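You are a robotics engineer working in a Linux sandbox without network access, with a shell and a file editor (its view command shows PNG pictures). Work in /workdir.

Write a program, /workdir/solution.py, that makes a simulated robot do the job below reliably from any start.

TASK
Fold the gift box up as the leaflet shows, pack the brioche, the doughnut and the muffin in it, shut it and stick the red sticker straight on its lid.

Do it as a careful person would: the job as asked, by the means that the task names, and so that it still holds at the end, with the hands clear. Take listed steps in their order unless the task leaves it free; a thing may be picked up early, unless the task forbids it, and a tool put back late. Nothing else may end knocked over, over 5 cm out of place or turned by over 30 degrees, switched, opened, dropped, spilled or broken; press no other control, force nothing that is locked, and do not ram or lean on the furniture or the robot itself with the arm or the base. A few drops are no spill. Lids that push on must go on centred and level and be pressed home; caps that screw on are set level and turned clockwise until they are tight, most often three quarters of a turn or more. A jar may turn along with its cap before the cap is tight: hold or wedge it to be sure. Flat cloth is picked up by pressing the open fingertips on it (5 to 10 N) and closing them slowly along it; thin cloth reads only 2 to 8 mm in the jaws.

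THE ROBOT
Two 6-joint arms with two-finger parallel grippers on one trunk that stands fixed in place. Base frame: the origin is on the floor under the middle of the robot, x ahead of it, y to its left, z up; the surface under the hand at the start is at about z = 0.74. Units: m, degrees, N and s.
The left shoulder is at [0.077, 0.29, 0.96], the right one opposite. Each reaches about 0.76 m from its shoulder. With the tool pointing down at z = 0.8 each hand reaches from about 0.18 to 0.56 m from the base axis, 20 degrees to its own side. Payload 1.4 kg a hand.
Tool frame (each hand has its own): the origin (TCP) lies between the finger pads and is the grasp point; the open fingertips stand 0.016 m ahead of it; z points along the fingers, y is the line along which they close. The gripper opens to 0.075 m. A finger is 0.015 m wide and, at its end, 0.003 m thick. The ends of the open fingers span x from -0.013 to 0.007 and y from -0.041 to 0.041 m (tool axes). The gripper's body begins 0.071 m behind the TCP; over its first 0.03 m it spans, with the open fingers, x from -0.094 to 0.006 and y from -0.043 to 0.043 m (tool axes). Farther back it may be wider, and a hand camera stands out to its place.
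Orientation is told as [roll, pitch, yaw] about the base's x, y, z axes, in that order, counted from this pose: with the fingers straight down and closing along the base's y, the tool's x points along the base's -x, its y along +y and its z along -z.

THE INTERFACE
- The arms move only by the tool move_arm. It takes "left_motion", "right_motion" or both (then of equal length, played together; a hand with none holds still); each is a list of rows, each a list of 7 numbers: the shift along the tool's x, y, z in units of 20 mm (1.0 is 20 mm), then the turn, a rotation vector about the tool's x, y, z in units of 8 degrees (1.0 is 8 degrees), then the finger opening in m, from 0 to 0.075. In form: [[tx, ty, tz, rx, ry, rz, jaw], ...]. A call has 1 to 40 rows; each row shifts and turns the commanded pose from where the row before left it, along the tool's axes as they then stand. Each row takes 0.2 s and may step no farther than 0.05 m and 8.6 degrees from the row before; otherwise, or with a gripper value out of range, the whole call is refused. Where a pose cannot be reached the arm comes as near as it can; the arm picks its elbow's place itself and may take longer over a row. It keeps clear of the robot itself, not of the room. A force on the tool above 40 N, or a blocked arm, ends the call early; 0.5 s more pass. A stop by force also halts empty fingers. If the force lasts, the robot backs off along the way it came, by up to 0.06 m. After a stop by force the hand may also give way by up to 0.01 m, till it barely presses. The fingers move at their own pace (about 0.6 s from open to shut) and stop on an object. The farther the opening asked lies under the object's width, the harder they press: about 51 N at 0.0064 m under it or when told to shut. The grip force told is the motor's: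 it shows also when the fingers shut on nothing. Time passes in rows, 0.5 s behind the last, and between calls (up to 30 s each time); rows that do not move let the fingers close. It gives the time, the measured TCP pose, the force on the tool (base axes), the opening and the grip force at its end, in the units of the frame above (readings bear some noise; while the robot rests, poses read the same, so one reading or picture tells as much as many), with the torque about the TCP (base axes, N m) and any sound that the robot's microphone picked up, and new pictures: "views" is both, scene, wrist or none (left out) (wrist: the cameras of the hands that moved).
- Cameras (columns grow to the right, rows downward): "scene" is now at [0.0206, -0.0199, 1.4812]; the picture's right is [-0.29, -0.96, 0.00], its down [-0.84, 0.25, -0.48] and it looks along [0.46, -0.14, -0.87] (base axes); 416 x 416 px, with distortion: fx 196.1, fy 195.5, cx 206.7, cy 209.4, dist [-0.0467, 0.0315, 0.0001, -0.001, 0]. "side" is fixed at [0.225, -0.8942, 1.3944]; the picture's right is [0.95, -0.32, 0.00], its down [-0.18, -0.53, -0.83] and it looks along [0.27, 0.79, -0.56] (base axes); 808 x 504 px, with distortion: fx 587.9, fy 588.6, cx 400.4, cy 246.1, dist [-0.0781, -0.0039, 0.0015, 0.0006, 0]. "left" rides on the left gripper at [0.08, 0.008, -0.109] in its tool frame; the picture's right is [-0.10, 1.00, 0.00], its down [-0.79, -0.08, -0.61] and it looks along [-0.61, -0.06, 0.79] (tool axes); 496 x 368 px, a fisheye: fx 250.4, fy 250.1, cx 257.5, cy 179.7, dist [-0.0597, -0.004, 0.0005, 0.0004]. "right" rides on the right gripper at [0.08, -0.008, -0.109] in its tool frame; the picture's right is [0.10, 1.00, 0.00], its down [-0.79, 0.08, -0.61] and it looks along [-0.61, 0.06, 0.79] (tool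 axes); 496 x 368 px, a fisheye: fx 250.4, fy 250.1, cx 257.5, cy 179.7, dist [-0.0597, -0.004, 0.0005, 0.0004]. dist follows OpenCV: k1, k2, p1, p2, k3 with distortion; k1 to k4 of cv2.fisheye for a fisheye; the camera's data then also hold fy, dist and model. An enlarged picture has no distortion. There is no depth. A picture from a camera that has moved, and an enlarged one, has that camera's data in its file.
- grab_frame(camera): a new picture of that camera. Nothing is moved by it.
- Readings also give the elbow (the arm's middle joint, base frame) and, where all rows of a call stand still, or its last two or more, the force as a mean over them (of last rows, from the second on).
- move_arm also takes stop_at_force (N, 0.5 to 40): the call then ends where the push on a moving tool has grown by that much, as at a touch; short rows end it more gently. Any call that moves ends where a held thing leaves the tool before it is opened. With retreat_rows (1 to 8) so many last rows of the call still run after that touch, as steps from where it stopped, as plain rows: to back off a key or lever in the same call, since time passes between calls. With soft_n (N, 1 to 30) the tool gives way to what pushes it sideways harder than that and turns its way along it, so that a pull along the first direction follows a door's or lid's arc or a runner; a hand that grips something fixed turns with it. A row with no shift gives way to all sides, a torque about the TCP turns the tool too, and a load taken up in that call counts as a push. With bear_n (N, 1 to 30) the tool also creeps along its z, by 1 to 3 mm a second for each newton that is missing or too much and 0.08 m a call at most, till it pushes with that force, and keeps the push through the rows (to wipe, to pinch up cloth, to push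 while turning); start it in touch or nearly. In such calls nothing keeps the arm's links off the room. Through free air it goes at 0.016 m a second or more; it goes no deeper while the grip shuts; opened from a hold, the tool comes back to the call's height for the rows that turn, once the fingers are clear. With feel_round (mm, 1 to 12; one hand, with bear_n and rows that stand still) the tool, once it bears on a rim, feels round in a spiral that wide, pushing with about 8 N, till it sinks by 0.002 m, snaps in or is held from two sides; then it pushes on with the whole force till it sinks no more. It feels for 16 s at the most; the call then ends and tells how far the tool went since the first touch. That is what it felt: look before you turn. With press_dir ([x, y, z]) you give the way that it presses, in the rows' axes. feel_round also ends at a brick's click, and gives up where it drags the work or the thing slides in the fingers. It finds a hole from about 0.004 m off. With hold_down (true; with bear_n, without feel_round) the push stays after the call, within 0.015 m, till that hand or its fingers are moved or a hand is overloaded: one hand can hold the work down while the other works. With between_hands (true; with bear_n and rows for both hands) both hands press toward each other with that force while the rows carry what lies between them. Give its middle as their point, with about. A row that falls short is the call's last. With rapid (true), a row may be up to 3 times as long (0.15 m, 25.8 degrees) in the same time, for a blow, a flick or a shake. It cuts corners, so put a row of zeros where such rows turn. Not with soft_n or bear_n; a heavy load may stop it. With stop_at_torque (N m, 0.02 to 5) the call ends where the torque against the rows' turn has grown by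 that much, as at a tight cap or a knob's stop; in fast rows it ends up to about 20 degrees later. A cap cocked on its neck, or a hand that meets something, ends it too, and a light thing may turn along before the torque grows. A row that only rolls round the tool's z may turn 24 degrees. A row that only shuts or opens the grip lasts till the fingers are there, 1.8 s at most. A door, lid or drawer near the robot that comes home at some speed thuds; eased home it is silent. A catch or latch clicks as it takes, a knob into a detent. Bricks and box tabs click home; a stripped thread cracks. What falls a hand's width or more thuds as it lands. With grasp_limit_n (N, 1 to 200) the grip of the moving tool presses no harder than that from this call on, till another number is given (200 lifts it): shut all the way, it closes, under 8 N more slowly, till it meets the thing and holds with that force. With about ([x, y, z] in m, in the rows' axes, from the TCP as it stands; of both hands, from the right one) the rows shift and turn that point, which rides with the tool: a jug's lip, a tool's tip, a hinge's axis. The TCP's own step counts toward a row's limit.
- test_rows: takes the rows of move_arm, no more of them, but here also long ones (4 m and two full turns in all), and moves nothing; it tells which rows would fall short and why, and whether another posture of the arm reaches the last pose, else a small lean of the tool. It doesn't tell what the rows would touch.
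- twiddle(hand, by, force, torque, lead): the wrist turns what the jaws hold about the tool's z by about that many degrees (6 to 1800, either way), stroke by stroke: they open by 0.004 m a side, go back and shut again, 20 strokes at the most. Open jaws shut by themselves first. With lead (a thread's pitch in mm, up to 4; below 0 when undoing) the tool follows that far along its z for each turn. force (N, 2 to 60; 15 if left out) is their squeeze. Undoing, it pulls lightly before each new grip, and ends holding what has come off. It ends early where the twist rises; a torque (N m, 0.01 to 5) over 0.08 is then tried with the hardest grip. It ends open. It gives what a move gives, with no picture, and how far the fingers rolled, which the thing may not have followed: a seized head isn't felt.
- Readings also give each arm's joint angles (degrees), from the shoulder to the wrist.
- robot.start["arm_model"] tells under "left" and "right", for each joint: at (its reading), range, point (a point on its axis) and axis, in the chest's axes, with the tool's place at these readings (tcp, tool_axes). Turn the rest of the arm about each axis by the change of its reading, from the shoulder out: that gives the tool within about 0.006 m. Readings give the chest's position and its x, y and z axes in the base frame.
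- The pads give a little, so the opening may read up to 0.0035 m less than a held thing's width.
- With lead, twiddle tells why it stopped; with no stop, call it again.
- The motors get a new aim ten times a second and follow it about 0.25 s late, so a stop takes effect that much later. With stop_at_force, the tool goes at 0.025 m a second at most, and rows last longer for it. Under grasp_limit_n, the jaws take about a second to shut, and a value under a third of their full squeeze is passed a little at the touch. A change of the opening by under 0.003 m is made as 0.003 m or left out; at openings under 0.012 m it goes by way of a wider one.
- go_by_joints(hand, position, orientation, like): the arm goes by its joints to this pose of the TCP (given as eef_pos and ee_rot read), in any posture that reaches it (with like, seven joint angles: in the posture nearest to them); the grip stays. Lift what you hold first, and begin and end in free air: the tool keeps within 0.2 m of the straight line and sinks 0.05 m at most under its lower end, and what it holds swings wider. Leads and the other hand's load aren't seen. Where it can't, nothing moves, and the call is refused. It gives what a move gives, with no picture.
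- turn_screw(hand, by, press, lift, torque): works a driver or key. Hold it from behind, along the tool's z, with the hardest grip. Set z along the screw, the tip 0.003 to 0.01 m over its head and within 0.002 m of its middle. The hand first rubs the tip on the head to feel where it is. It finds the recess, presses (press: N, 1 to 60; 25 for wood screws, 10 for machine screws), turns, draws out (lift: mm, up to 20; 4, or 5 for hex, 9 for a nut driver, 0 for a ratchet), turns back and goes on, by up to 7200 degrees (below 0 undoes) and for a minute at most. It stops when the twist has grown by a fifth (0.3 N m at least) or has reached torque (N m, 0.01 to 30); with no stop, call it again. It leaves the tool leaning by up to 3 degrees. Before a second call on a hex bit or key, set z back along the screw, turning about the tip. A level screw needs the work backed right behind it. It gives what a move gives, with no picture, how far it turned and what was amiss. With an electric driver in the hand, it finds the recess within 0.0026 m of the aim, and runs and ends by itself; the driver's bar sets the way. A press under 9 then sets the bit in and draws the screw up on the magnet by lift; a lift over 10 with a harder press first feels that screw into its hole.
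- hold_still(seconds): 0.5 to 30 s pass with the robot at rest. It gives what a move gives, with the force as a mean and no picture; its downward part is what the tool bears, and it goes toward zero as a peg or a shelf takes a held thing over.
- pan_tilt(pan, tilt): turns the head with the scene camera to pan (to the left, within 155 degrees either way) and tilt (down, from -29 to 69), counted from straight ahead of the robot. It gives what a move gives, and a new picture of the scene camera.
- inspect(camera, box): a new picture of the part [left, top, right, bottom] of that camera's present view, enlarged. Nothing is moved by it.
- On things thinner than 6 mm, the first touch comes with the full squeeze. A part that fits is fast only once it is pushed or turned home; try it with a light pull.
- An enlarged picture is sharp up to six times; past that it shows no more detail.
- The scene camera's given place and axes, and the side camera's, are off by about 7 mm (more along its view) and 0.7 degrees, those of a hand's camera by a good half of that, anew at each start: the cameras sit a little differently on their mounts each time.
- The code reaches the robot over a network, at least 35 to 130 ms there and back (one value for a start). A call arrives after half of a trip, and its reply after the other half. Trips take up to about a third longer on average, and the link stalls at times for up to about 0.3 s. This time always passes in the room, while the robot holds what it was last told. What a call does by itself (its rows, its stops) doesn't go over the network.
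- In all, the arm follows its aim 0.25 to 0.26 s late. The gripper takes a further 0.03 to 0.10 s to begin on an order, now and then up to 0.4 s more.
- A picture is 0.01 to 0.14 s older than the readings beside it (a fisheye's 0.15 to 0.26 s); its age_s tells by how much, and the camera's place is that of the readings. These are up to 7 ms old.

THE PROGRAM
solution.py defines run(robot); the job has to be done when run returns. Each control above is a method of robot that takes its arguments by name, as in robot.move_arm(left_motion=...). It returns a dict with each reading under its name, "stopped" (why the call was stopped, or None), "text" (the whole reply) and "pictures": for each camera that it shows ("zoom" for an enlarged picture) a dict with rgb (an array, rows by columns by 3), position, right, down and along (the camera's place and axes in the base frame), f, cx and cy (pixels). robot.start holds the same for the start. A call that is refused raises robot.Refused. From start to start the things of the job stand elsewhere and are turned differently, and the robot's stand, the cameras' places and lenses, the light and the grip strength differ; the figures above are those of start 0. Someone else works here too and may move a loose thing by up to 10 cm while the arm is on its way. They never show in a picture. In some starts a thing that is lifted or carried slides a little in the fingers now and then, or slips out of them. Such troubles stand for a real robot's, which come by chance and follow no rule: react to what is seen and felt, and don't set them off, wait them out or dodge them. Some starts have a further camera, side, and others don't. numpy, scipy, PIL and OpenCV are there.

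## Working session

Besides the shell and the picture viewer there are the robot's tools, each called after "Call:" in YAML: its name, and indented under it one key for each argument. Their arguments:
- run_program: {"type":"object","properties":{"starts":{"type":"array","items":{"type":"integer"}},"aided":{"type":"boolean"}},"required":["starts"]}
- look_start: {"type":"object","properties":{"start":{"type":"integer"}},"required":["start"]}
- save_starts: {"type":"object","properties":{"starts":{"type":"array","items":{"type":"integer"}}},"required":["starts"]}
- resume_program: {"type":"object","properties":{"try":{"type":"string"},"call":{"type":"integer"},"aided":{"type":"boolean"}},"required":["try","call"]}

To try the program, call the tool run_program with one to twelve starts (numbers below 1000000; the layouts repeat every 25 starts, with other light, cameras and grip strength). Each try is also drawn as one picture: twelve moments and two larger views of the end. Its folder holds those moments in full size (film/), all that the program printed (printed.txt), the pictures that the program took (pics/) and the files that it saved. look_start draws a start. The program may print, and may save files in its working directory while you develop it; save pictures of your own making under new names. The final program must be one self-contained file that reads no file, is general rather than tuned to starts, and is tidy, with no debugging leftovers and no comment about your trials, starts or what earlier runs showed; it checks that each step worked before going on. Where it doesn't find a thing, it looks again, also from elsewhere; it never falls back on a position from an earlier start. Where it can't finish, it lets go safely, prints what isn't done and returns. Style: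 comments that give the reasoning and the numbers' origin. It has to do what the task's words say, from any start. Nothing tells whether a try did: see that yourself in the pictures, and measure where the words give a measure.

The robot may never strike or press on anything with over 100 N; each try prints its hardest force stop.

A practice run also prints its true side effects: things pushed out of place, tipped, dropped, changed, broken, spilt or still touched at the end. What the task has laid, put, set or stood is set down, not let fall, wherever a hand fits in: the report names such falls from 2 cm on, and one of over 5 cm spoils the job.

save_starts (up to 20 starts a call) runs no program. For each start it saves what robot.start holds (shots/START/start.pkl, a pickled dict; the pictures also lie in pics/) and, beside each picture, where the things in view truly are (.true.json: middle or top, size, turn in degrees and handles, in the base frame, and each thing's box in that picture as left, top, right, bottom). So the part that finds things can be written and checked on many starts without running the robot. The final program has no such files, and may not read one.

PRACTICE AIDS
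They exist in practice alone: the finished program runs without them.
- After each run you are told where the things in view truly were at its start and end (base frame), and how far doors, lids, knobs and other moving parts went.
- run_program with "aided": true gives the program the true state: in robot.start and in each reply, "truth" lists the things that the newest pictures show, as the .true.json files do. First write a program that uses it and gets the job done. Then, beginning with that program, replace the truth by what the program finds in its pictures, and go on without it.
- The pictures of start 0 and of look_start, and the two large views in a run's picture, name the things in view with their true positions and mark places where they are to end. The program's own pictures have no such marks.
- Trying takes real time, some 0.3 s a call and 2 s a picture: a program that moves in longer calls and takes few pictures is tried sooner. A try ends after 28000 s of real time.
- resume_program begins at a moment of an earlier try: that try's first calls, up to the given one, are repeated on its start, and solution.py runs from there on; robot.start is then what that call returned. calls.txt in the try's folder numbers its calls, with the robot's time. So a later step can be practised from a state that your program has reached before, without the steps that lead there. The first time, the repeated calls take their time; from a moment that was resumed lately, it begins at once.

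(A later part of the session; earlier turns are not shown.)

```bash
cd /workdir; cat src/a_geometry.py src/b_vision.py
```

```text
import re

import cv2
import numpy as np
from scipy.spatial import cKDTree
from scipy.spatial.transform import Rotation

TABLE = 0.74
U, V, W = np.eye(3)


class Trouble(Exception):
    """A step did not go as it should; the caller looks again and retries, or gives up."""


# ---------------------------------------------------------------- geometry

def vec(*values):
    return np.array(values, float)


def unit(v):
    v = np.asarray(v, float)
    return v / np.linalg.norm(v, axis=-1, keepdims=True)


def sin(degrees):
    return np.sin(np.radians(degrees))


def cos(degrees):
    return np.cos(np.radians(degrees))


def turn(rotvec):
    return Rotation.from_rotvec(rotvec).as_matrix()


def rotvec(R):
    return Rotation.from_matrix(R).as_rotvec()


def rot(axis, degrees):
    return turn(unit(axis) * np.radians(degrees))


def heading(R):
    return np.degrees(np.arctan2(R[1, 0], R[0, 0]))


def wrap(degrees):
    return (degrees + 180) % 360 - 180


def tool(body, jaws):
    """Tool axes for a hand whose body lies in one direction and whose jaws close along another."""
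    z = -unit(body)
    y = unit(jaws - z * np.dot(jaws, z))
    return np.stack([np.cross(y, z), y, z], 1)


# ---------------------------------------------------------------- the arms

# Lengths and ranges are those of robot.start["arm_model"]; side is +1 for left, -1 for right.
UPPER_ARM, FOREARM, WRIST, ELBOW_KINK = 0.264, 0.2522, 0.074, 13.76
TCP_FROM_WRIST = vec(0.044, 0, 0.1663)
# The elbow counts as at its end 10 degrees before the arm is straight.
JOINT_RANGE = np.array([[-148, 173], [-88, 118], [24, 175], [-88, 88], [2, 178], [-118, 118]])
# N m per radian: the torque that is read, over the lag of each joint behind its command.
JOINT_STIFFNESS = vec(80, 80, 80, 10, 10, 10)


def joints(side, p, R):
    """Joint angles for TCP poses, nan where they are too far away."""
    x, y, z = R[..., 0], R[..., 1], R[..., 2]
    at = p - R @ TCP_FROM_WRIST - vec(0.06, 0.3 * side, 0.96)
    swing = np.arctan2(at[..., 1], at[..., 0])
    c, s = np.cos(swing), np.sin(swing)
    dip = np.arctan2(-z[..., 2], z[..., 0] * c + z[..., 1] * s)
    out = np.hypot(at[..., 0], at[..., 1]) - 0.02 - WRIST * np.cos(dip)
    up = at[..., 2] + WRIST * np.sin(dip)
    d = np.hypot(out, up)
    with np.errstate(invalid="ignore"):
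        lift = np.arccos((UPPER_ARM**2 + d**2 - FOREARM**2) / (2 * UPPER_ARM * d))
        bend = np.arccos((d**2 - UPPER_ARM**2 - FOREARM**2) / (2 * UPPER_ARM * FOREARM))
        sideways = np.arcsin(z[..., 1] * c - z[..., 0] * s)
    shoulder = np.arctan2(out, up) - lift
    elbow = bend + np.radians(ELBOW_KINK)
    axis = np.stack([np.sin(dip) * c, np.sin(dip) * s, np.cos(dip)], -1)
    roll = np.arctan2(np.sum(axis * y, -1), -np.sum(axis * x, -1))
    return np.degrees(np.stack([-side * swing, shoulder, elbow, dip - shoulder - elbow + np.pi / 2,
                                np.pi / 2 + side * sideways, -side * roll], -1))


def forward(side, q):
    """TCP positions, tool axes, and the places of elbow and wrist joints, for joint angles."""
    q1, q2, q3, q4, q5, q6 = np.moveaxis(np.asarray(q, float)[..., None], -2, 0)
    out = cos(q1) * U - side * sin(q1) * V
    across = np.cross(W, out)
    elbow = vec(0.06, 0.3 * side, 0.96) + (0.02 + UPPER_ARM * sin(q2)) * out + UPPER_ARM * cos(q2) * W
    slope, dip = q2 + q3 - ELBOW_KINK, q2 + q3 + q4 - 90
    knuckle = elbow + FOREARM * (sin(slope) * out + cos(slope) * W)
    ahead = cos(dip) * out - sin(dip) * W
    wrist = knuckle + WRIST * ahead
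    z = sin(q5) * ahead - side * cos(q5) * across
    back = -sin(dip) * out - cos(dip) * W
    x = cos(q6) * back - side * sin(q6) * np.cross(z, back)
    R = np.stack([x, np.cross(z, x), z], -1)
    return wrist + R @ TCP_FROM_WRIST, R, (elbow, knuckle, wrist)


def jacobian(side, q):
    """Shift and turn of the TCP for a radian of each joint."""
    p, R, _ = forward(side, q + np.vstack([np.zeros(6), np.degrees(1e-4) * np.eye(6)]))
    return np.vstack([(p[1:] - p[0]).T, rotvec(R[1:] @ R[0].T).T]) / 1e-4


def joint_margin(q):
    margin = np.minimum(q - JOINT_RANGE[:, 0], JOINT_RANGE[:, 1] - q).min(-1)
    return np.nan_to_num(margin, nan=-99)


def hand_balls(jaw):
    """Balls (x, y, z, radius in the tool's axes) that cover fingers, body, motor and camera."""
    finger = [(1, 2, 11, 5), (-3, 3, 0, 8), (-8, 4, -16, 12), (-8, 6, -40, 14), (-34, 6, -36, 14),
              (-58, 8, -48, 14), (-82, 8, -56, 14), (-8, 8, -62, 14)]
    balls = [(x, k * (jaw * 500 + y), z, r) for x, y, z, r in finger for k in (-1, 1)]
    balls += [(x, y, -86, 19) for x in (-10, -44, -78) for y in (-27, 0, 27)]
    balls += [(-44, 0, z, 34) for z in (-115, -140, -166)]
    balls += [(20, 0, -124, 14), (50, 0, -123, 12), (90, 0, -120, 22)]
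    return np.array(balls) / 1000


def arm_balls(side, q, jaw):
    """Centres and radii of balls that cover the hand and the arm from the elbow on."""
    p, R, (elbow, knuckle, wrist) = forward(side, q)
    hand = hand_balls(jaw)
    centres = p[..., None, :] + np.einsum("...ij,nj->...ni", R, hand[:, :3])
    links = [knuckle + (wrist - knuckle) / 2]
    links += [knuckle + (elbow - knuckle) * k for k in np.linspace(0, 1, 6)]
    return np.concatenate([centres, np.stack(links, -2)], -2), np.r_[hand[:, 3], [0.04] * 7]


# ---------------------------------------------------------------- the blank

def blank_panels():
    """Each panel's parent, hinge and outline, in mm on the flat blank: u runs from the middle of
    the base towards the lid, v to the left. The outlines were measured in enlarged pictures."""
    def whole(half):
        return half + [(u, -v) for u, v in half[::-1]]

    panels = {
        "base": (None, None, whole([(-52, 115.7), (52, 115.7)])),
        "front": ("base", (0, -52), whole([(-52, 113.9), (-108.2, 113.9), (-108.2, 10.8),
                                           (-102.8, 9.5), (-99, 5.6), (-97.3, 0.5)])),
        "back": ("base", (0, 52), whole([(52, 113.9), (107.8, 113.9)])),
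        "lid": ("back", (0, 107.8), whole([(107.8, 108), (209.3, 108)])),
        "tuck": ("lid", (0, 209.3), whole([(209.3, 103.6), (239.2, 103.6), (245.8, 102.1),
                                           (253.3, 97.5), (258.4, 89.8), (260.2, 81)]))}
    ear = [(54.5, 113.5), (54.5, 158.7), (58, 162), (91, 162), (105, 137), (106.5, 113.5)]
    wing = [(110.3, 107.7), (111.3, 116.3), (114.5, 123.3), (120, 131), (130.5, 141),
            (140.2, 148.2), (153.5, 155.8), (187.8, 155.8), (205.3, 107.7)]
    for side, s in SIDE_NAME.items():
        for name, parent, hinge, outline in (
                ("front_ear", "front", 113.5, [(-u, v) for u, v in ear]),
                ("back_ear", "back", 113.5, ear),
                ("outer", "base", 115.7, [(-53, 115.7), (-53, 171.8), (53, 171.8), (53, 115.7)]),
                ("top", "outer" + s, 171.8, [(-50, 171.8), (-49.8, 176.4), (49.8, 176.4), (50, 171.8)]),
                ("inner", "top" + s, 176.4, [(-49.8, 176.4), (-47, 231.8), (47, 231.8), (49.8, 176.4)]),
                ("wing", "lid", 107.7, wing)):
            panels[name + s] = (parent, (1, side * hinge), [(u, side * v) for u, v in outline])
    return panels


SIDE_NAME = {1: "_left", -1: "_right"}
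PANELS = blank_panels()
HINGES = list(PANELS)[1:]


def panel_mask(outline):
    """The panel on a grid of half millimetres, 275 mm each way from the middle of the base."""
    mask = np.zeros((1100, 1100), np.uint8)
    cv2.fillPoly(mask, [np.round((np.array(outline)[:, ::-1] + 275) * 2).astype(np.int32)], 1)
    return mask.astype(bool)


MASKS = {name: panel_mask(outline) for name, (_, _, outline) in PANELS.items()}
SURFACE = {name: (np.argwhere(mask[::12, ::12, None]) * 6 - vec(275, 275, 0)) / 1000
           for name, mask in MASKS.items()}


def panel_frames(angles):
    """For each panel, the turn and shift that take it from the flat blank to the folded box."""
    frames = {"base": (np.eye(3), vec(0, 0, 0.00075))}
    for name in HINGES:
        parent, (axis, at), _ = PANELS[name]
        angle = angles.get(name, 0) * np.sign(at)
        R = np.eye(3)
        R[axis, axis] = R[2, 2] = cos(angle)
        R[2, axis], R[axis, 2] = sin(angle), -sin(angle)
        pivot = np.eye(3)[axis] * at / 1000
        parent_R, parent_t = frames[parent]
        frames[name] = (parent_R @ R, parent_t + parent_R @ (pivot - R @ pivot))
    return frames


class Box:
    """Where the box stands (R, p) and how far each hinge is folded."""

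    def __init__(self, R, p, angles=()):
        self.R, self.p = R, p
        self.angles = {**dict.fromkeys(HINGES, 0.0), **dict(angles)}

    def world(self, mm):
        return self.p + np.asarray(mm) @ self.R.T / 1000

    def local(self, p):
        return (p - self.p) @ self.R * 1000

    def on(self, panel, u, v, lift=0, **angles):
        """Where a point of the flat blank is now, in mm in the box's axes."""
        R, t = panel_frames({**self.angles, **angles})[panel]
        return R @ vec(u, v, lift) + t * 1000

    def surface(self):
        frames = panel_frames(self.angles)
        points = np.vstack([SURFACE[name] @ R.T + t for name, (R, t) in frames.items()])
        return self.world(points * 1000)


# ---------------------------------------------------------------- pictures

class View:
    """A picture and its camera; the columns of R are the picture's right, down and line of sight."""

    def __init__(self, picture):
        self.data, self.rgb = picture, picture["rgb"]
        self.p = vec(*picture["position"])
        self.R = np.stack([picture["right"], picture["down"], picture["along"]], 1).astype(float)
        self.focal = vec(picture["f"], picture.get("fy", picture["f"]))
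        self.centre = vec(picture["cx"], picture["cy"])

    def move(self, R, t):
        self.p, self.R = R @ self.p + t, R @ self.R
        return self

    def project(self, points):
        d = (points - self.p) @ self.R
        flat, k = d[..., :2] / np.maximum(d[..., 2:], 1e-3), self.data.get("dist")
        if k is not None:
            r = np.linalg.norm(flat, axis=-1, keepdims=True) + 1e-9
            if self.data["model"] == "fisheye":
                angle = np.arctan(r)
                flat = flat * angle * np.polyval([*k[::-1], 1], angle**2) / r
            else:
                # The two tangential terms are under half a pixel and are left out.
                flat = flat * np.polyval([k[4], k[1], k[0], 1], r**2)
        return flat * self.focal + self.centre

    def rays(self, pixels):
        """Directions through pixels of an enlarged picture, which has no distortion."""
        flat = (np.asarray(pixels, float) - self.centre) / self.focal
        return unit(np.concatenate([flat, np.ones_like(flat[..., :1])], -1) @ self.R.T)

    def on_level(self, pixels, z):
        rays = self.rays(pixels)
        return self.p + rays * (z - self.p[2]) / rays[..., 2:]

    def colours(self, points, image):
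        pixels = self.project(points).astype(np.float32).reshape(len(points), -1, 2)
        found = cv2.remap(image, pixels[..., 0], pixels[..., 1], cv2.INTER_LINEAR)
        return found.reshape(points.shape[:-1] + image.shape[2:])


def is_pink(rgb):
    """Pink has more red than green, and, unlike wood or pastry, about as much blue as green."""
    r, g, b = np.moveaxis(rgb.astype(np.float32), -1, 0)
    tone = (r - g) / (r + g + 20)
    return (tone > 0.045) & (tone < 0.33) & (b > 0.82 * g)


def outline_samples():
    """Points every 4 mm along all panels' outlines: owner, place, direction and outward normal."""
    rows = []
    for owner, (_, _, outline) in enumerate(PANELS.values()):
        corners = np.c_[outline, np.zeros(len(outline))] / 1000
        following = np.roll(corners, -1, 0)
        up = unit(np.cross(corners, following).sum(0))
        for a, b in zip(corners, following):
            count = int(np.linalg.norm(b - a) / 0.004 + 0.3)
            rows += [(owner, a + (b - a) * (k + 0.5) / count, unit(b - a), np.cross(unit(b - a), up))
                     for k in range(count)]
    return [np.array(column) for column in zip(*rows)]


def carried_by(hinge):
    """Which panels move when this hinge turns."""
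    def hangs_on(name):
        return name is not None and (name == hinge or hangs_on(PANELS[name][0]))
    return np.array([hangs_on(name) for name in PANELS])


OWNER, EDGE_AT, EDGE_ALONG, EDGE_OUT = outline_samples()
CARRIED = {hinge: carried_by(hinge) for hinge in HINGES}


def placed_frames(box):
    frames = panel_frames(box.angles).values()
    return np.array([box.R @ R for R, _ in frames]), np.array([box.p + box.R @ t for _, t in frames])


def first_panel(frames, eye, rays):
    """The panel that each ray meets first, or -1."""
    nearest, who = np.full(len(rays), np.inf), np.full(len(rays), -1)
    for index, (R, t, mask) in enumerate(zip(*frames, MASKS.values())):
        origin, d = (eye - t) @ R, rays @ R
        along = -origin[2] / np.where(np.abs(d[:, 2]) < 1e-9, 1e-9, d[:, 2])
        cell = np.clip(np.round((origin[:2] + along[:, None] * d[:, :2]) * 2000 + 550), 0, 1099).astype(int)
        hit = mask[cell[:, 0], cell[:, 1]] & (along > 0) & (along < nearest)
        nearest[hit], who[hit] = along[hit], index
    return who


def hidden(eye, points, balls):
    """Whether one of the balls lies between the eye and each point."""
    centres, radii = balls
    rays, offsets = unit(points - eye), centres - eye
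    along = rays @ offsets.T
    miss = np.sum(offsets**2, 1) - along**2
    return ((miss < radii**2) & (along > 0.05) & (along < np.linalg.norm(points - eye, axis=1)[:, None])).any(1)


class Edges:
    """The box's edges that a camera should see, and how the picture changes across each."""

    def __init__(self, view, box, balls, reach, only=None):
        Rs, ts = frames = placed_frames(box)
        index = np.arange(len(OWNER)) if only is None else np.flatnonzero(only[OWNER])
        R = Rs[OWNER[index]]
        points = np.einsum("nij,nj->ni", R, EDGE_AT[index]) + ts[OWNER[index]]
        sight = unit(points - view.p)
        across = unit(np.cross(sight, np.einsum("nij,nj->ni", R, EDGE_ALONG[index])) + 1e-12)
        facing = np.einsum("nij,nj,ni->n", R, EDGE_OUT[index], across)
        across *= np.sign(facing)[:, None]
        behind = first_panel(frames, view.p, points + 0.003 * across - view.p)
        seen = first_panel(frames, view.p, points - 0.0012 * across - view.p) == OWNER[index]
        # Two panels that lie nearly parallel are lit alike and show no edge between them.
        seen &= (behind < 0) | (np.abs(np.sum(Rs[behind][:, :, 2] * R[:, :, 2], 1)) < 0.97)
        pixel = view.project(points)
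        seen &= (pixel > 4).all(1) & (pixel < np.array(view.rgb.shape[1::-1]) - 4).all(1)
        seen &= (np.abs(facing) > 0.15) & ~hidden(view.p, points, balls)
        self.index, self.points, self.across = index[seen], points[seen], across[seen]
        self.outline = behind[seen] < 0
        # The card is 1.5 mm thick, so its outline stands out from its middle plane.
        self.proud = 0.00075 * np.abs(np.sum(R[seen][:, :, 2] * self.across, 1))
        self.offsets = np.linspace(-1, 1, 61) * (reach + 0.004)
        self.strength = np.zeros((seen.sum(), 61))
        if seen.any():
            self.measure(view, reach)

    def measure(self, view, reach):
        if not hasattr(view, "smooth"):
            view.smooth = cv2.GaussianBlur(view.rgb.astype(np.float32), (0, 0), 0.8)
        line = self.points[:, None] + (self.proud[:, None] + self.offsets)[..., None] * self.across[:, None]
        rgb = view.colours(line, view.smooth)
        pixel = np.median(np.linalg.norm(self.points - view.p, axis=1)) / view.focal[0]
        gap = int(np.clip(np.ceil(max(0.001, 1.8 * pixel) / (self.offsets[1] - self.offsets[0])), 1, 12))
        inside, outside = rgb[:, :-2 * gap], rgb[:, 2 * gap:]
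        red = (inside[..., 0] - inside[..., 1]) - (outside[..., 0] - outside[..., 1])
        against_room = np.where(is_pink(outside), 0, np.maximum(red, 0) / (inside[..., 0] + 10))
        shade = np.abs(np.log((inside.sum(-1) + 10) / (outside.sum(-1) + 10)))
        against_card = np.where(is_pink(outside), np.maximum(shade - 0.02, 0), 0)
        step = np.where(self.outline[:, None], against_room, against_card) * is_pink(inside)
        self.strength[:, gap:-gap] = step
        self.strength[:, np.abs(self.offsets) > reach + 0.002] = 0
        self.gap = gap

    def found(self, reach):
        """How far out each edge was found, and how much that is to be trusted."""
        best = (np.sqrt(self.strength) * np.exp(-0.5 * (self.offsets / reach)**2)).argmax(1)[:, None]
        window = np.clip(best + np.arange(-2 * self.gap, 2 * self.gap + 1), 0, 60)
        strength = np.take_along_axis(self.strength, window, 1)
        weight = np.maximum(strength - 0.5 * strength.max(1, keepdims=True), 0)
        offset = (weight * self.offsets[window]).sum(1) / (weight.sum(1) + 1e-9)
        return offset, np.minimum(strength.max(1) / 0.08, 1)


def fit_box(view, box, balls, pivot, doubt, hinges, reaches=(0.014, 0.008, 0.004, 0.0025, 0.0025)):
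    """Fits the box to a picture. doubt is the covariance of its shift and turn about the pivot;
    hinges gives the spread of each angle in degrees. Returns the box, the shift and turn, the
    covariance of all that was fitted, and the share of the edges that were found in place."""
    names = list(hinges)
    prior = np.zeros((6 + len(names),) * 2)
    prior[:6, :6] = np.linalg.inv(doubt)
    prior[6:, 6:] = np.diag(1 / np.radians([hinges[name] for name in names])**2)
    x, fitted = np.zeros(len(prior)), box
    for reach in reaches:
        edges = Edges(view, fitted, balls, reach)
        if len(edges.index) < 12:
            return box, np.zeros(6), np.linalg.inv(prior), 0
        offset, trust = edges.found(reach)
        target = edges.points + offset[:, None] * edges.across
        owner = OWNER[edges.index]
        for _ in range(4):
            Rs, ts = placed_frames(fitted)
            points = np.einsum("nij,nj->ni", Rs[owner], EDGE_AT[edges.index]) + ts[owner]
            miss = np.sum((points - target) * edges.across, 1)
            columns = [edges.across, np.cross(points - pivot, edges.across)]
            for name in names:
                k, (axis, at) = list(PANELS).index(name), PANELS[name][1]
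                spin = Rs[k] @ np.cross(np.eye(3)[axis], W) * np.sign(at)
                motion = np.cross(spin, points - ts[k] - Rs[k][:, axis] * at / 1000)
                columns.append((np.sum(motion * edges.across, 1) * CARRIED[name][owner])[:, None])
            J = np.hstack(columns)
            # Neighbouring samples share their errors, hence 1.5 mm each though an edge is found to 0.3 mm.
            weight = trust / (1 + (miss / max(0.0008, reach / 4))**2) / 0.0015**2
            information = prior + J.T @ (J * weight[:, None])
            x -= np.linalg.solve(information, J.T @ (weight * miss) + prior @ x)
            angles = {name: box.angles[name] + np.degrees(change) for name, change in zip(names, x[6:])}
            fitted = Box(turn(x[3:6]) @ box.R, pivot + x[:3] + turn(x[3:6]) @ (box.p - pivot), {**box.angles, **angles})
    share = np.mean(((trust > 0.3) & (np.abs(miss) < 0.0015))[edges.outline]) if edges.outline.any() else 0
    return fitted, x[:6], np.linalg.inv(information), share


def scan_hinge(view, box, balls, name, angles):
    """The angle at which the edges that hang on this hinge match the picture best."""
    def score(angle):
        edges = Edges(view, Box(box.R, box.p, {**box.angles, name: angle}), balls, 0.002, CARRIED[name])
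        return np.sum(np.minimum(edges.strength.max(1) / 0.08, 1) - 0.4)
    return max(angles, key=score)
```

```bash
cd /workdir; cat src/c_hand.py src/c_station.py src/e_job.py
```

```text
# ---------------------------------------------------------------- moving a hand

class Aim:
    """A true pose of the TCP, the opening, and the force and torque that the hand is to exert."""

    def __init__(self, p, R, jaw, wrench=np.zeros(6)):
        self.p, self.R, self.jaw, self.wrench = p, R, jaw, wrench

    def moved(self, shift):
        return Aim(self.p + shift, self.R, self.jaw)

    def backed(self, distance):
        return self.moved(-distance * self.R[:, 2])

    def pushing(self, force):
        return Aim(self.p, self.R, self.jaw, np.r_[force, 0, 0, 0])

    def carried(self, box, moved_box):
        """The same hold on a box that has moved."""
        R = moved_box.R @ box.R.T
        return Aim(moved_box.p + R @ (self.p - box.p), R @ self.R, self.jaw)

    def opened(self, jaw):
        return Aim(self.p, self.R, jaw, self.wrench)


def fingertip(jaw, finger):
    """The end of the +y or -y finger's inner face (0: midway), in the tool's axes."""
    return vec(0.001, finger * jaw / 2, 0.016)


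def aim(box, tip, R, jaw, finger=0, push=(0, 0, 0), at=None):
    """The aim that puts a fingertip at tip and pushes there (or at another point). Places and the
    opening are in mm, the push in N, all in the box's axes."""
    R, force = box.R @ R, box.R @ np.asarray(push, float)
    p = box.world(tip) - R @ fingertip(jaw / 1000, finger)
    lever = box.world(tip if at is None else at) - p
    return Aim(p, R, jaw / 1000, np.r_[force, np.cross(lever, force)])


def between(p0, R0, p1, R1, step, degrees):
    """Evenly spaced poses from the first (left out) to the second."""
    swing = rotvec(R0.T @ R1)
    count = int(max(np.linalg.norm(p1 - p0) / step, np.degrees(np.linalg.norm(swing)) / degrees)) + 1
    return [(p0 + (p1 - p0) * k, R0 @ turn(swing * k)) for k in np.arange(1, count + 1) / count]


class Hand:
    """One arm. It makes up for the soft joints and for the gap between reading and truth."""

    def __init__(self, job, side):
        self.job, self.side = job, side
        self.name = SIDE_NAME[side][1:]
        self.command = self.reading()
        self.jaw = float(np.clip(self.width(), 0, 0.075))
        self.limit = 200
        self.lag = np.zeros(6)
        # What the camera has shown of the reading's error: six joint offsets, then a shift and turn.
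        self.error = np.zeros(12)
        self.doubt = np.diag(np.r_[[0.02] * 6, [0.006] * 3, [0.012] * 3]**2)
        self.mount = np.eye(3), np.zeros(3)
        self.goal = Aim(*self.pose(), self.jaw)

    def value(self, key):
        return self.job.state[f"{self.name}_{key}"]

    def reading(self):
        R = Rotation.from_euler("xyz", self.value("ee_rot"), degrees=True).as_matrix()
        return vec(*self.value("eef_pos")), R @ np.diag([-1, 1, -1])

    def q(self):
        return np.delete(self.value("joint angles"), 2)

    def width(self):
        return self.value("gripper_width")

    def force(self):
        return vec(*self.value("contact_force"))

    def error_map(self, q):
        return np.hstack([jacobian(self.side, q), np.eye(6)])

    def pose(self):
        p, R = self.reading()
        twist = self.error_map(self.q()) @ self.error
        return p + twist[:3], turn(twist[3:]) @ R

    def tip(self, finger=0):
        """Where a fingertip is, in mm in the box's axes."""
        p, R = self.pose()
        return self.job.box.local(p + R @ fingertip(self.width(), finger))

    def joints_for(self, goal):
        """The joint readings at which the tool is truly at the goal."""
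        q = joints(self.side, goal.p, goal.R)
        for _ in range(2):
            if np.isnan(q).any():
                break
            twist = self.error_map(q) @ self.error
            q = joints(self.side, goal.p - twist[:3], turn(-twist[3:]) @ goal.R)
        if joint_margin(q) < -8:
            raise Trouble(f"the {self.name} hand cannot reach")
        return q

    def command_for(self, goal):
        q = self.joints_for(goal)
        spring = jacobian(self.side, q).T @ goal.wrench / JOINT_STIFFNESS
        return self.within_range(q + np.degrees(spring) + self.lag)

    def within_range(self, q):
        return forward(self.side, np.clip(q, JOINT_RANGE[:, 0] + [1, 1, -6, 1, 1, 1], JOINT_RANGE[:, 1] - 1))[:2]

    def rows_to(self, goal, step, degrees):
        """The rows from the present command to a goal, in a straight line as far as the joints allow."""
        poses = [self.command]
        for pose in between(*self.command, *self.command_for(goal), step, degrees):
            q = joints(self.side, *pose)
            poses += between(*poses[-1], *(self.within_range(q) if -50 < joint_margin(q) < 1 else pose), 0.049, 8.5)
        openings = np.linspace(self.jaw, goal.jaw, len(poses))[1:]
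        self.command, self.jaw, self.goal = poses[-1], goal.jaw, goal
        return [[*(p1 - p) @ R / 0.02, *np.degrees(rotvec(R.T @ R1)) / 8, opening]
                for (p, R), (p1, R1), opening in zip(poses, poses[1:], openings)]

    def move(self, *goals, **manner):
        self.job.move({self: goals}, **manner)

    def restart(self):
        """After a call that ended early, the next rows count from where the hand is."""
        self.command, self.lag = self.reading(), np.zeros(6)
        self.goal = Aim(*self.pose(), self.jaw)

    def grip(self, jaw, limit=200):
        """Moves the fingers alone and waits for them; the opening is in mm."""
        self.limit, self.jaw = limit, jaw / 1000
        self.goal = self.goal.opened(self.jaw)
        self.job.call("move_arm", grasp_limit_n=limit, **{self.name + "_motion": [[0] * 6 + [self.jaw]]})
        return self.width() * 1000

    def catch_up(self, held=(), most=1.5):
        """Adds to the coming commands what friction or a load keeps the joints from doing, up to
        so many degrees. What lies along a held direction is left alone. Returns the miss."""
        p, R = self.pose()
        miss = self.goal.p - p
        for direction in held:
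            miss = miss - direction * (direction @ miss)
        change = np.linalg.solve(jacobian(self.side, self.q()), np.r_[miss, rotvec(self.goal.R @ R.T)])
        self.lag = np.clip(self.lag + np.degrees(change), -most, most)
        return np.linalg.norm(miss)

    def settle(self, held=(), most=1.5, tolerance=0.0015, rounds=3):
        for _ in range(rounds):
            if self.catch_up(held, most) < tolerance:
                break
            self.move(self.goal)

    def travel(self, goal):
        """Goes by the joints to a goal in free air, by a detour where something is in the way."""
        self.lag = np.zeros(6)
        start, end = joints(self.side, *self.pose()), joints(self.side, goal.p, goal.R)
        if joint_margin(end) < -8:
            raise Trouble(f"the {self.name} hand cannot reach")
        start = self.q() if np.isnan(start).any() else start
        room, jaw = self.job.room(self), max(self.jaw, goal.jaw)

        def path(*stops):
            legs = []
            for a, b in zip(stops, stops[1:]):
                legs.append(np.linspace(a, b, int(np.abs(b - a).max() / 4) + 2)[1:])
            return np.vstack(legs)

        def risk(q):
            # Whatever is nearer than 25 mm counts, the more the nearer.
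            return np.sum(np.maximum(0.025 - room.clearance(self.side, q, jaw), 0)**2) * 1e4

        def via(q, shift):
            p, R, _ = forward(self.side, q)
            return joints(self.side, p + shift, R)

        best = path(start, end)
        cost = risk(best) + 0.05 * len(best)
        if risk(best) > 0.3:
            shifts = [vec(x, self.side * y, z) for x in (0, -0.07) for y in (0, 0.08) for z in (0, 0.05, 0.11)]
            starts, ends = [[v for v in (via(q, s) for s in shifts) if joint_margin(v) > -5] for q in (start, end)]
            for a in starts:
                for b in ends:
                    detour = path(start, a, b, end)
                    if 0.05 * len(detour) < cost and (total := risk(detour) + 0.05 * len(detour)) < cost:
                        best, cost = detour, total
        # Rows are thinned out to the longest that the robot takes, with some reserve.
        goals, last = [], self.pose()
        for p, R in zip(*forward(self.side, best)[:2]):
            if np.linalg.norm(p - last[0]) > 0.025 or np.linalg.norm(rotvec(last[1].T @ R)) > 0.07:
                goals.append(Aim(p, R, goal.jaw))
                last = p, R
        self.move(*goals, goal, step=0.048, degrees=8.4)


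def plate_gap(points):
    """The robot keeps its hands off the plate under its shoulders: x < 0.167, z from 0.78 to 0.86."""
    outside = np.abs(points - vec(0, 0, 0.821)) - vec(0.167, 0.435, 0.041)
    return np.linalg.norm(np.maximum(outside, 0), axis=-1)


class Room:
    """What a hand must keep clear of: the table, the robot's own plate, and points on things."""

    def __init__(self, points, balls=None):
        self.tree, self.balls = cKDTree(points), balls

    def clearance(self, side, q, jaw, table=True):
        centres, radii = arm_balls(side, q, jaw)
        centres = np.nan_to_num(centres)
        gap = self.tree.query(centres, distance_upper_bound=0.08)[0]
        if table:
            gap = np.minimum(gap, centres[..., 2] - TABLE)
        gap = np.minimum(gap, plate_gap(centres))
        if self.balls is not None:
            others, sizes = self.balls
            apart = np.linalg.norm(centres[..., None, :] - others, axis=-1) - sizes
            gap = np.minimum(gap, apart.min(-1))
        return (gap - radii).min(-1)


# ---------------------------------------------------------------- where on the table to work

ORIGIN = Box(np.eye(3), vec(0, 0, TABLE))


def ease(side, q, jaw, room):
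    """The margin, in degrees, with which a hand takes postures. A millimetre of room counts as a degree."""
    margin = joint_margin(q)
    reached = margin > -8
    margin[reached] = np.minimum(margin[reached], room.clearance(side, q[reached], jaw, table=False) * 1000)
    return margin


def find_station(box, aims, outline, things, edge, turns=np.arange(-75, 76, 7.5)):
    """The place for the box, not far from where it is, at which the hands reach all the aims
    with ease while the outline (mm, box's axes) is clear of things and the base is on the table.
    Returns the place and its cost."""
    x, y, angle = (a.ravel() for a in np.meshgrid(np.arange(0.27, 0.52, 0.01), np.arange(-0.2, 0.201, 0.015), turns))
    R = np.concatenate([turn(np.outer(np.radians(angle), W)), box.R[None]])
    p = np.vstack([np.c_[x, y, x * 0 + TABLE], box.p])
    margin, room = np.full(len(p), 18.0), Room(things)
    for side, goal in aims:
        good = margin > -8
        q = joints(side, p[good] + R[good] @ (goal.p - ORIGIN.p), R[good] @ goal.R)
        margin[good] = np.minimum(margin[good], ease(side, q, goal.jaw, room))
    R, p, margin = R[margin > -8], p[margin > -8], margin[margin > -8]
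    if not len(p):
        return box, np.inf
    corners = p[:, None] + np.einsum("nij,kj->nki", R, [(u, v, 0) for u in (-0.052, 0.052) for v in (-0.116, 0.116)])
    overhang = np.maximum(edge + 0.01 - corners[..., 0].min(1), 0)
    gap = cKDTree(things[:, :2]).query((p[:, None] + np.einsum("nij,kj->nki", R, outline / 1000))[..., :2])[0].min(1)
    way = np.linalg.norm(p - box.p, axis=1) + 0.15 * np.linalg.norm(rotvec(R @ box.R.T), axis=1)
    cost = (18 - margin)**2 / 20 + (np.maximum(0.03 - gap, 0) * 1000)**2 / 30 + overhang * 400 + way * 15 + 4 * (way > 0)
    best = np.argmin(cost)
    return Box(R[best], p[best], box.angles), cost[best]


# ---------------------------------------------------------------- the job

class Job(Folding, Sides):
    def __init__(self, robot):
        self.robot, self.state = robot, robot.start
        self.hands = {side: Hand(self, side) for side in (1, -1)}
        self.box, self.pastries, self.feeder = None, [], None

    def call(self, name, **arguments):
        reply = getattr(self.robot, name)(**arguments)
        if "left_eef_pos" in reply:
            self.state = reply
        return reply

    def move(self, goals, step=0.03, degrees=7.5, grip=None):
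        """Takes one hand or both through their goals, in step. grip limits the squeeze."""
        before = {hand: (hand.command, hand.jaw, hand.goal) for hand in goals}
        rows, ends = {hand: [] for hand in goals}, []
        try:
            for stage in zip(*goals.values()):
                for hand, goal in zip(goals, stage):
                    rows[hand] += hand.rows_to(goal, step, degrees)
                ends.append(max(map(len, rows.values())))
                for hand in goals:
                    rows[hand] += [[0] * 6 + [hand.jaw]] * (ends[-1] - len(rows[hand]))
        except Trouble:
            for hand in goals:
                hand.command, hand.jaw, hand.goal = before[hand]
            raise
        for hand in goals:
            hand.limit = grip or hand.limit
        for start in range(0, ends[-1], 40):
            parts = {hand.name + "_motion": np.array(rows[hand][start:start + 40]).tolist() for hand in goals}
            reply = self.call("move_arm", grasp_limit_n=max(hand.limit for hand in goals), **parts)
            why = reply["stopped"] or ("out of reach" if "out of reach" in reply["text"] else None)
            if why:
                for hand in goals:
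                    hand.restart()
                if "left the tool" not in why:
                    raise Trouble(f"an arm stopped: {why}")
                # A panel that slides between the fingers ends the call, too. Whoever carries a thing checks the grip.
                row = start + int(re.search(r"row (\d+)", why).group(1)) - 1
                for hand in goals:
                    hand.jaw = rows[hand][row][6]
                return self.move({hand: path[np.searchsorted(ends, row, "right"):] for hand, path in goals.items()}, step, degrees)

    def balls(self):
        """Both arms as balls, a little smaller than for keeping clear, to tell what they hide."""
        arms = [arm_balls(side, joints(side, *hand.pose()), hand.width()) for side, hand in self.hands.items()]
        return np.vstack([centres for centres, _ in arms]), np.hstack([radii for _, radii in arms])

    def hand_view(self, hand, crop=None):
        """A picture of the hand's camera, in the tool's axes."""
        if crop is None:
            view = View(self.call("grab_frame", camera=hand.name)["pictures"][hand.name])
        else:
            view = View(self.call("inspect", camera=hand.name, box=[int(n) for n in crop])["pictures"]["zoom"])
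        p, R = hand.reading()
        return view.move(R.T, -R.T @ p)

    def calibrate(self, hand):
        """Finds from the open fingertips, dark over the bright card, how the camera sits on the hand."""
        # The corner of each fingertip that stands out in the picture, in the tool's axes.
        tips = np.array([(0.0055, k * (hand.width() / 2 + 0.0015), 0.016) for k in (-1, 1)])
        column, row = self.hand_view(hand).project(tips.mean(0))
        view = self.hand_view(hand, (column - 100, row - 74, column + 100, row + 74))
        grey = cv2.GaussianBlur(view.rgb.max(2).astype(np.float32), (0, 0), 0.8)
        size, found = int(0.016 * view.focal[0] / 0.15), []
        for column, row in np.round(view.project(tips)).astype(int):
            left, top = max(0, column - size), max(0, row - size)
            patch = grey[top:row + int(1.5 * size), left:column + size]
            bright, dark = np.percentile(patch[:size // 3], 30), np.percentile(patch[-size // 2:], 15)
            finger = (patch < min((bright + dark) / 2, 1.5 * dark + 15)).astype(np.uint8)
            _, labels, stats, _ = cv2.connectedComponentsWithStats(finger)
            rows, columns = np.nonzero(labels == 1 + np.argmax(stats[1:, 4]))
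            found.append((left + columns[rows < rows.min() + size / 14].mean(), top + rows.min() - 0.5))
        rays, gap = view.rays(found), tips[1] - tips[0]
        normal = unit(np.cross(*rays))
        seen_gap = unit(gap - normal * (gap @ normal)) * np.linalg.norm(gap)
        depth = np.linalg.lstsq(np.c_[-rays[0], rays[1]], seen_gap, rcond=None)[0][0]
        R = turn(np.cross(unit(seen_gap), unit(gap)))
        hand.mount = R, tips[0] - R @ (view.p + depth * rays[0])

    def look(self, hand, *hinges):
        """Corrects where the hand is thought to be, and some hinges, by a picture of the box."""
        p, R = hand.pose()
        view = self.hand_view(hand).move(*hand.mount).move(R, p)
        H = hand.error_map(hand.q())
        doubt = hand.doubt + np.diag(np.r_[[0] * 6, [0.004] * 3, [0.01] * 3]**2)
        before = H @ doubt @ H.T
        spreads = {name: 10 if name in hinges else 2 for name in HINGES}
        box, twist, after, share = fit_box(view, self.box, self.balls(), p, before, spreads)
        self.debug_look(hand, view, box, twist, after, share)
        if share < 0.3:
            raise Trouble(f"the {hand.name} camera does not find the box")
        gain = doubt @ H.T @ np.linalg.inv(before)
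        hand.error = hand.error - gain @ twist
        hand.doubt = doubt - gain @ (before - after[:6, :6]) @ gain.T
        self.box.angles.update({name: box.angles[name] for name in hinges})

    def room(self, hand):
        other = self.hands[-hand.side]
        centres, radii = arm_balls(other.side, other.q(), other.jaw)
        # The robot refuses to bring its arms within some 15 mm of each other.
        return Room(np.vstack([self.box.surface(), self.obstacles()]), (centres, radii + 0.015))

    def park(self, hand):
        hand.travel(Aim(vec(0.29, 0.36 * hand.side, 0.95), tool(W - 0.3 * U, V), hand.jaw))

    def obstacles(self):
        return np.zeros((0, 3))
```

```bash
cd /workdir; cat src/d_fold.py src/d_sides.py
```

```text
# ---------------------------------------------------------------- the moves, as aims in the box's axes

def pinch_aim(box, side, roll, press):
    """One fingertip presses on the base while the other pad carries the front wall's edge up."""
    now = box.angles["front"]
    inner = 70 - 56.2 * cos(now)
    # The edge keeps its place on the pad, since the pad's friction is far above the wall's slope.
    angle = roll + np.degrees(np.arcsin(min(0.95, sin(now) + inner / 56.2 * sin(roll))))
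    jaw = inner * cos(roll) + 56.2 * cos(angle - roll)
    R = tool(sin(roll) * U + cos(roll) * W, side * U)
    return aim(box, (inner - 52, 35 * side, 1.5), R, jaw, side, -press * W)


def tipping_aim(box, side, tip_up, front, depth=32, jaw=0, press=0):
    """The front wall so many mm deep in the jaws, while the base is tipped up about the back crease."""
    hinge, tipped = 52 * U, rot(V, tip_up)
    R = tipped @ rot(V, front) @ tool(-cos(38) * U + sin(38) * side * V, side * W)
    tip = hinge + tipped @ (box.on("front", depth - 108, 100 * side, front=front) - hinge)
    return aim(box, tip, R, jaw, 0, -press * W, at=hinge + 30 * U + 90 * side * V)


def pin_aim(box, side, u, force):
    """Shut fingers press the side of the blank on the table, leaning out of the front wall's way."""
    return aim(box, (u, 98 * side, 1.5), tool(W + 0.5 * side * V, -side * U), 0, 0, -force * W)


class Folding:
    def approach(self, hand, goal, *hinges, back=0.03):
        """Travels to just short of the goal, checks there where the hand truly is, and goes on."""
        hand.travel(goal.backed(back))
        self.look(hand, *hinges)

    def press(self, hand, goal):
        self.approach(hand, goal, back=0.025)
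        hand.move(goal.backed(0.006))
        hand.settle()
        hand.move(goal.backed(0), goal, step=0.01)
        self.note("pressed", hand)

    def station(self, aims, outline):
        return find_station(self.box, aims, outline[::7], self.obstacles(), self.edge)

    def carry(self, hand, target, lift=0.004):
        """Takes the box, which the hand holds, to another place."""
        box, held = self.box, hand.goal
        if np.allclose(target.p, box.p) and np.allclose(target.R, box.R):
            return
        places = [(box.p, box.R)] + between(box.p, box.R, target.p, target.R, 0.02, 5)
        hand.move(*[held.carried(box, Box(R, p + lift * W)) for p, R in places], held.carried(box, target))
        hand.settle([W])
        self.box = Box(target.R, target.p, box.angles)
        print("carried to", target.p * 1000, heading(target.R))

    def lift_front(self, hand):
        box, side = self.box, hand.side
        flat = box.angles["front"] < 4
        closed = pinch_aim(box, side, 0, 0)
        start = closed.moved(-0.0025 * box.R[:, 0]).opened(0.075)
        self.approach(hand, start)
        hand.move(start.backed(0.008))
        hand.settle()
        self.look(hand)
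        tips = box.local(start.p) - 16 * W
        hand.move(aim(box, tips, box.R.T @ start.R, 75, 0, -24 * W, at=tips + (15 if flat else 33) * U), step=0.01)
        hand.grip(0, 9)
        self.note("shut", hand)
        hand.move(*[pinch_aim(box, side, roll, 22).opened(0) for roll in np.linspace(0, 22 if flat else 26, 7)[1:]], step=0.01)
        self.note("rolled", hand)
        if not flat:
            self.call("hold_still", seconds=2)
        hand.jaw = min(0.075, hand.width() + 0.003)
        hand.move(hand.goal.moved(0.005 * W).opened(hand.jaw), start.moved(0.05 * W + 0.005 * box.R[:, 0]))

    def slide(self, target):
        """Drags the flat blank towards a place under a fingertip of each hand, by 50 degrees at most."""
        box, room = self.box, Room(self.obstacles())
        swing = np.clip(wrap(heading(target.R) - heading(box.R)), -50, 50)
        places = [(box.p, box.R)] + between(box.p, box.R, target.p, rot(W, swing) @ box.R, 0.012, 4)
        p, R = (np.array(column) for column in zip(*places))

        def presses(side, spot, lean):
            tips = p + R @ vec(*spot, 1.5) / 1000
            axes = tool(W + lean * unit(vec(0.06, 0.3 * side, TABLE) - tips.mean(0)), rot(W, 20 * side) @ V)
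            # The soft arm has to be told of the table's friction, or it would stay 20 mm behind.
            pushes = [-6 * W] + [-6 * W + 4 * unit(b - a + 1e-9) for a, b in zip(tips, tips[1:])]
            lever = axes @ fingertip(0, 0)
            path = [Aim(tip - lever, axes, 0, np.r_[push, np.cross(lever, push)]) for tip, push in zip(tips, pushes)]
            return path, min(15, ease(side, joints(side, tips - lever, axes), 0, room).min()) - 8 * lean

        def merit(pair):
            (left, left_ease), (right, right_ease) = pair
            apart = min(a.p[1] - b.p[1] for a, b in zip(left, right))
            return min(left_ease, right_ease, (apart - 0.19) * 300) + 10 * np.linalg.norm(left[0].p - right[0].p)

        # A big panel would spread the push to its corners, where the table's friction has more lever.
        spots = [(u, k * v) for u, v in ((-78, 135), (78, 135), (0, 145), (0, 203), (165, 128)) for k in (1, -1)]
        options = [[presses(side, spot, lean) for spot in spots for lean in (0.15, 0.4, 0.7)] for side in self.hands]
        best = max(((left, right) for left in options[0] for right in options[1]), key=merit)
        paths = {hand: path for hand, (path, _) in zip(self.hands.values(), best)}
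        print("spots", [box.local(path[0].p) for path in paths.values()], merit(best))
        for hand, path in paths.items():
            self.approach(hand, path[0], back=0.015)
            hand.move(path[0].backed(0.008))
            hand.settle()
        self.move({hand: [path[0].backed(0), *path] for hand, path in paths.items()}, step=0.015)
        self.box = Box(R[-1], p[-1], box.angles)
        for hand in paths:
            self.note("slid", hand)
        self.move({hand: [path[-1].moved(0.04 * W)] for hand, path in paths.items()}, step=0.015)

    def raise_walls(self):
        def aims(side):
            return [(side, pinch_aim(ORIGIN, side, 22, 0)), (side, tipping_aim(ORIGIN, side, 0, 66, jaw=62).backed(0.03)),
                    (side, tipping_aim(ORIGIN, side, 78, 26)), (side, tipping_aim(ORIGIN, side, 55, 0, 74, 75)),
                    (-side, pin_aim(ORIGIN, -side, 84, 0))]

        outline = (ORIGIN.surface() - ORIGIN.p) * 1000
        for _ in range(5):
            (target, cost), side = min(((self.station(aims(side), outline), side) for side in (1, -1)), key=lambda x: x[0][1])
            print("station", side, target.p * 1000, heading(target.R), cost)
            if np.allclose(target.p, self.box.p):
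                break
            self.slide(target)
            self.survey()
        hand = self.hands[side]
        self.park(self.hands[-side])
        for _ in range(8):
            if self.box.angles["front"] > 26:
                break
            self.lift_front(hand)
            self.note("rest")
            self.survey()
        self.park(hand)
        return hand

    def fold_back(self, hand):
        box, side, other = self.box, hand.side, self.hands[-hand.side]
        at = lambda *args, **more: tipping_aim(box, side, *args, **more)
        self.press(other, pin_aim(box, -side, 84, 12))
        start = at(0, 66, jaw=62).moved(box.R @ vec(-0.004, 0, -0.002))
        self.approach(hand, start)
        hand.move(start)
        hand.settle()
        self.note("open", hand)
        hand.move(at(0, 66), step=0.002, grip=15)
        hand.grip(0)
        self.note("grasped", hand)
        hand.move(at(12, 66), at(28, 57), at(45, 46), at(62, 36), at(78, 26), step=0.015)
        hand.settle(most=3)
        self.call("hold_still", seconds=3)
        self.note("first", hand)
        self.snap()
        hand.lag = np.zeros(6)
        hand.move(at(60, 30), at(42, 33))
        hand.grip(75)
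        self.note("open", hand)
        hand.move(at(55, 0, 74, 75), step=0.015)
        hand.settle()
        self.note("deep", hand)
        self.snap()
        hand.grip(0, 15)
        self.note("shut", hand)
        hand.move(at(70, 0, 74), grip=200)
        self.note("70", hand)
        other.move(other.goal.backed(0.03), step=0.015)
        self.box = Box(box.R @ rot(V, 70), box.world(52 * U - 52 * rot(V, 70) @ U), {"back": 70})
        self.park(other)
        self.box = box
        hand.move(at(88, 0, 74))
        lying = Box(rot(V, 90), vec(0.052, 0, 0.052), {"back": 90})
        aims = [(side, tipping_aim(ORIGIN, side, k, 0, 74)) for k in (88, 153)]
        self.carry(hand, self.station(aims, lying.surface() * 1000)[0])
        self.note("carried", hand)
        box = self.box
        hand.move(at(95, 0, 74, press=6), at(120, 0, 74, press=6), at(140, 0, 74, press=8), at(151, 0, 74, press=9))
        self.note("147", hand)
        hand.settle([W], 5, 0.004, 1)
        self.call("hold_still", seconds=6)
        self.note("held", hand)
        self.snap()
        hand.lag = np.zeros(6)
        hand.move(at(120, 0, 74, press=4), at(90, 0, 74, press=1))
        self.note("90", hand)
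        hand.grip(60)
        self.note("open", hand)
        self.snap()
        hand.move(at(88, 15, 32, 60), step=0.015)
        hand.grip(0)
        self.note("shallow", hand)
        aims = [(side, tipping_aim(ORIGIN, side, *angles)) for angles in ((88, 0), (0, 88), (0, 136))]
        self.carry(hand, self.station(aims, lying.surface() * 1000)[0])
        box = self.box
        hand.move(at(60, 30), at(30, 60), at(0, 88, press=3), step=0.02)
        hand.settle([W])
        box.angles.update(front=88, back=70)
        self.note("down", hand)


def leaning(side, outward, forward=0):
    """Tool axes with the jaws along the box's u and the camera inward; the hand leans out to its
    side, and toward the lid, by so many degrees."""
    return rot(V, forward) @ rot(U, -side * outward) @ tool(W, -side * U)


def hold_aim(box, side, front, jaw=0, press=0):
    """The upright front wall in the jaws, 30 mm deep, on the hand's own side."""
    R = rot(V, front - 90) @ rot(U, -side * 25) @ tool(W, side * U)
    return aim(box, box.on("front", -78, 55 * side, front=front), R, jaw, 0, -press * W)


def ear_aim(box, side, wall, angle, off=5, force=0):
    """Shut fingers on the outside of an ear, 34 mm from its crease. At the back ear the hand leans
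    out round the lid's wing, and then away from the lid."""
    name, end = f"{wall}_ear{SIDE_NAME[side]}", 1 if wall == "back" else -1
    height = np.interp(angle, (40, 130), (30, 15))
    tip, onward = (box.on(name, end * (52 + height), 147.5 * side, lift, **{name: angle}) for lift in (-off, 1 - off))
    if wall == "back":
        R = leaning(side, np.interp(angle, (40, 110), (38, 20)), np.interp(angle, (10, 100), (0, -23)))
    else:
        R = leaning(side, 22, np.interp(angle, (60, 145), (-12, 4)))
    return aim(box, tip, R, 0, 0, force * (onward - tip))


def nudge_aim(box, side, back, off=5):
    """Shut fingers behind the top of the open lid."""
    return aim(box, box.on("tuck", 238, 70 * side, -off, back=back, lid=0, tuck=0), leaning(side, 25), 0)


def flap_aim(box, side, v, z, lean, jaw=0, push=(0, 0, 0)):
    """The outer fingertip at a place beside the box, with the jaws across the side wall."""
    R = rot(U, -side * lean) @ rot(V, -25) @ tool(W, V)
    return aim(box, (-15, v * side, z), R, jaw, side, vec(*push) * (1, side, 1))


class Sides:
    def set_front(self, hand):
        """Turns the front wall, which the hand holds, well past upright, and lets it spring back."""
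        box, side = self.box, hand.side
        at = lambda *args, **more: tipping_aim(box, side, 0, *args, **more)
        hand.move(at(100, press=5), at(118, press=6), at(136, press=7))
        hand.settle([W], 4, 0.003, 1)
        self.call("hold_still", seconds=5)
        self.note("over", hand)
        hand.lag = np.zeros(6)
        hand.move(at(110, press=4), at(82, press=1))
        hand.grip(40)
        hand.move(hand.goal.moved(0.045 * W))
        box.angles.update(front=80, back=63)
        self.note("front set", hand)
        self.hold(hand)

    def hold(self, hand):
        box, side = self.box, hand.side
        self.approach(hand, hold_aim(box, side, 87, 40), "front", back=0.045)
        hand.move(hold_aim(box, side, 87, 40))
        hand.settle()
        if hand.grip(0) < 0.2:
            print("empty?")
        box.angles["front"] = 87
        self.note("holding", hand)

    def fold_ear(self, hand, wall):
        box, side = self.box, hand.side
        name = f"{wall}_ear{SIDE_NAME[side]}"
        start = ear_aim(box, side, wall, 0, 16)
        self.approach(hand, start, "back", back=0.04)
        start = ear_aim(box, side, wall, 0, 16)
        hand.move(start)
        hand.settle()
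        goals = []
        for angle in np.linspace(10, 150, 11):
            # The push on the back ear first draws its wall upright and in the end leans it back.
            box.angles["back"] = np.interp(angle, (10, 40, 100, 150), (78, 86, 86, 80)) if wall == "back" else box.angles["back"]
            goals.append(ear_aim(box, side, wall, angle, force=0.5 + angle / 120))
        hand.move(*goals, step=0.012)
        hand.settle()
        self.call("hold_still", seconds=4)
        self.note(name, hand)
        hand.lag = np.zeros(6)
        hand.move(*[ear_aim(box, side, wall, angle) for angle in (130, 110, 90, 70)], step=0.015)
        hand.move(hand.goal.backed(0.05))
        box.angles[name] = 88
        self.note("rest", hand)

    def draw_lid(self, hand):
        """The lid's weight has opened the back wall, whose ear would then prop up the side's top."""
        box, side = self.box, hand.side
        start = nudge_aim(box, side, box.angles["back"], 22)
        hand.travel(start.moved(0.04 * W))
        hand.move(start, *[nudge_aim(box, side, k) for k in (85, 92, 100)], step=0.012)
        hand.settle()
        self.note("drawn", hand)
        hand.move(nudge_aim(box, side, 83, 12), nudge_aim(box, side, 83, 12).moved(0.04 * W), step=0.012)
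        box.angles.update(back=83, lid=6)
        self.note("rest", hand)

    def roll_side(self, hand):
        box, side, holder = self.box, hand.side, self.hands[-hand.side]
        at = lambda *args, **more: flap_aim(box, side, *args, **more)
        held, pivot, R = holder.goal, box.world((0, -116 * side, 0)), rot(box.R[:, 0], 7 * side)
        self.approach(hand, at(255, 16, 50), back=0.02)
        holder.move(held.carried(box, Box(R @ box.R, pivot + R @ (box.p - pivot))))
        holder.settle([W], 3)
        hand.move(at(255, 14, 50))
        hand.settle()
        self.note("rolled", holder)
        hand.move(at(200, 14, 50), step=0.015)
        holder.lag = np.zeros(6)
        holder.move(held, held, held, held.pushing(-18 * W))
        self.note("under", hand)
        hand.move(at(180, 34, 50), at(174, 38, 50, 48), at(151, 42, 52, 48), step=0.008)
        self.note("up", hand)
        hand.move(at(120, 42, 52, 48, (0, -2, 0)), step=0.008)
        self.note("in", hand)
        hand.move(*[at(119, 42, lean, 40 + lean / 6, (0, -1.5, -1)) for lean in (38, 25, 12, 0)], degrees=4)
        hand.settle()
        self.note("over", hand)
        hand.move(at(118, 38, 0, 32), at(118, 32, 0, 24), step=0.005)
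        self.note("low", hand)
        hand.grip(0, 30)
        self.note("squeezed", hand)
        hand.limit = 15
        for z, f in ((30, 8), (26, 14), (22, 16), (18, 18), (14, 18)):
            hand.move(at(113.5, z, 0, 0, (0, 0, -f)), step=0.01)
            self.note("pushed", hand)
        hand.move(hand.goal.backed(0))
        hand.grip(30)
        self.note("open", hand)
        hand.move(hand.goal.moved(0.07 * W))
        self.note("rest", hand)
        box.angles.update({name + SIDE_NAME[side]: 90 for name in ("outer", "top", "inner", "front_ear", "back_ear")})

    def build_side(self, hand):
        side, holder = hand.side, self.hands[-hand.side]
        upright = Box(ORIGIN.R, ORIGIN.p, {**self.box.angles, "back": 85})
        aims = [(side, ear_aim(upright, side, wall, angle)) for wall in ("back", "front") for angle in (0, 80, 150)]
        aims += [(side, flap_aim(upright, side, *place)) for place in ((272, 28, 50), (200, 14, 50), (120, 42, 50), (117, 18, 0))]
        aims += [(side, nudge_aim(upright, side, 75, 22).moved(0.04 * W))]
        aims += [(-side, hold_aim(upright, -side, 87))]
        self.park(hand)
        target, cost = self.station(aims, (upright.surface() - ORIGIN.p) * 1000)
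        print("station", cost)
        self.carry(holder, target)
        holder.move(holder.goal.pushing(-18 * W))
        self.survey()
        for wall in ("back", "front"):
            self.fold_ear(hand, wall)
        self.check("ears")
        self.draw_lid(hand)
        self.roll_side(hand)
```

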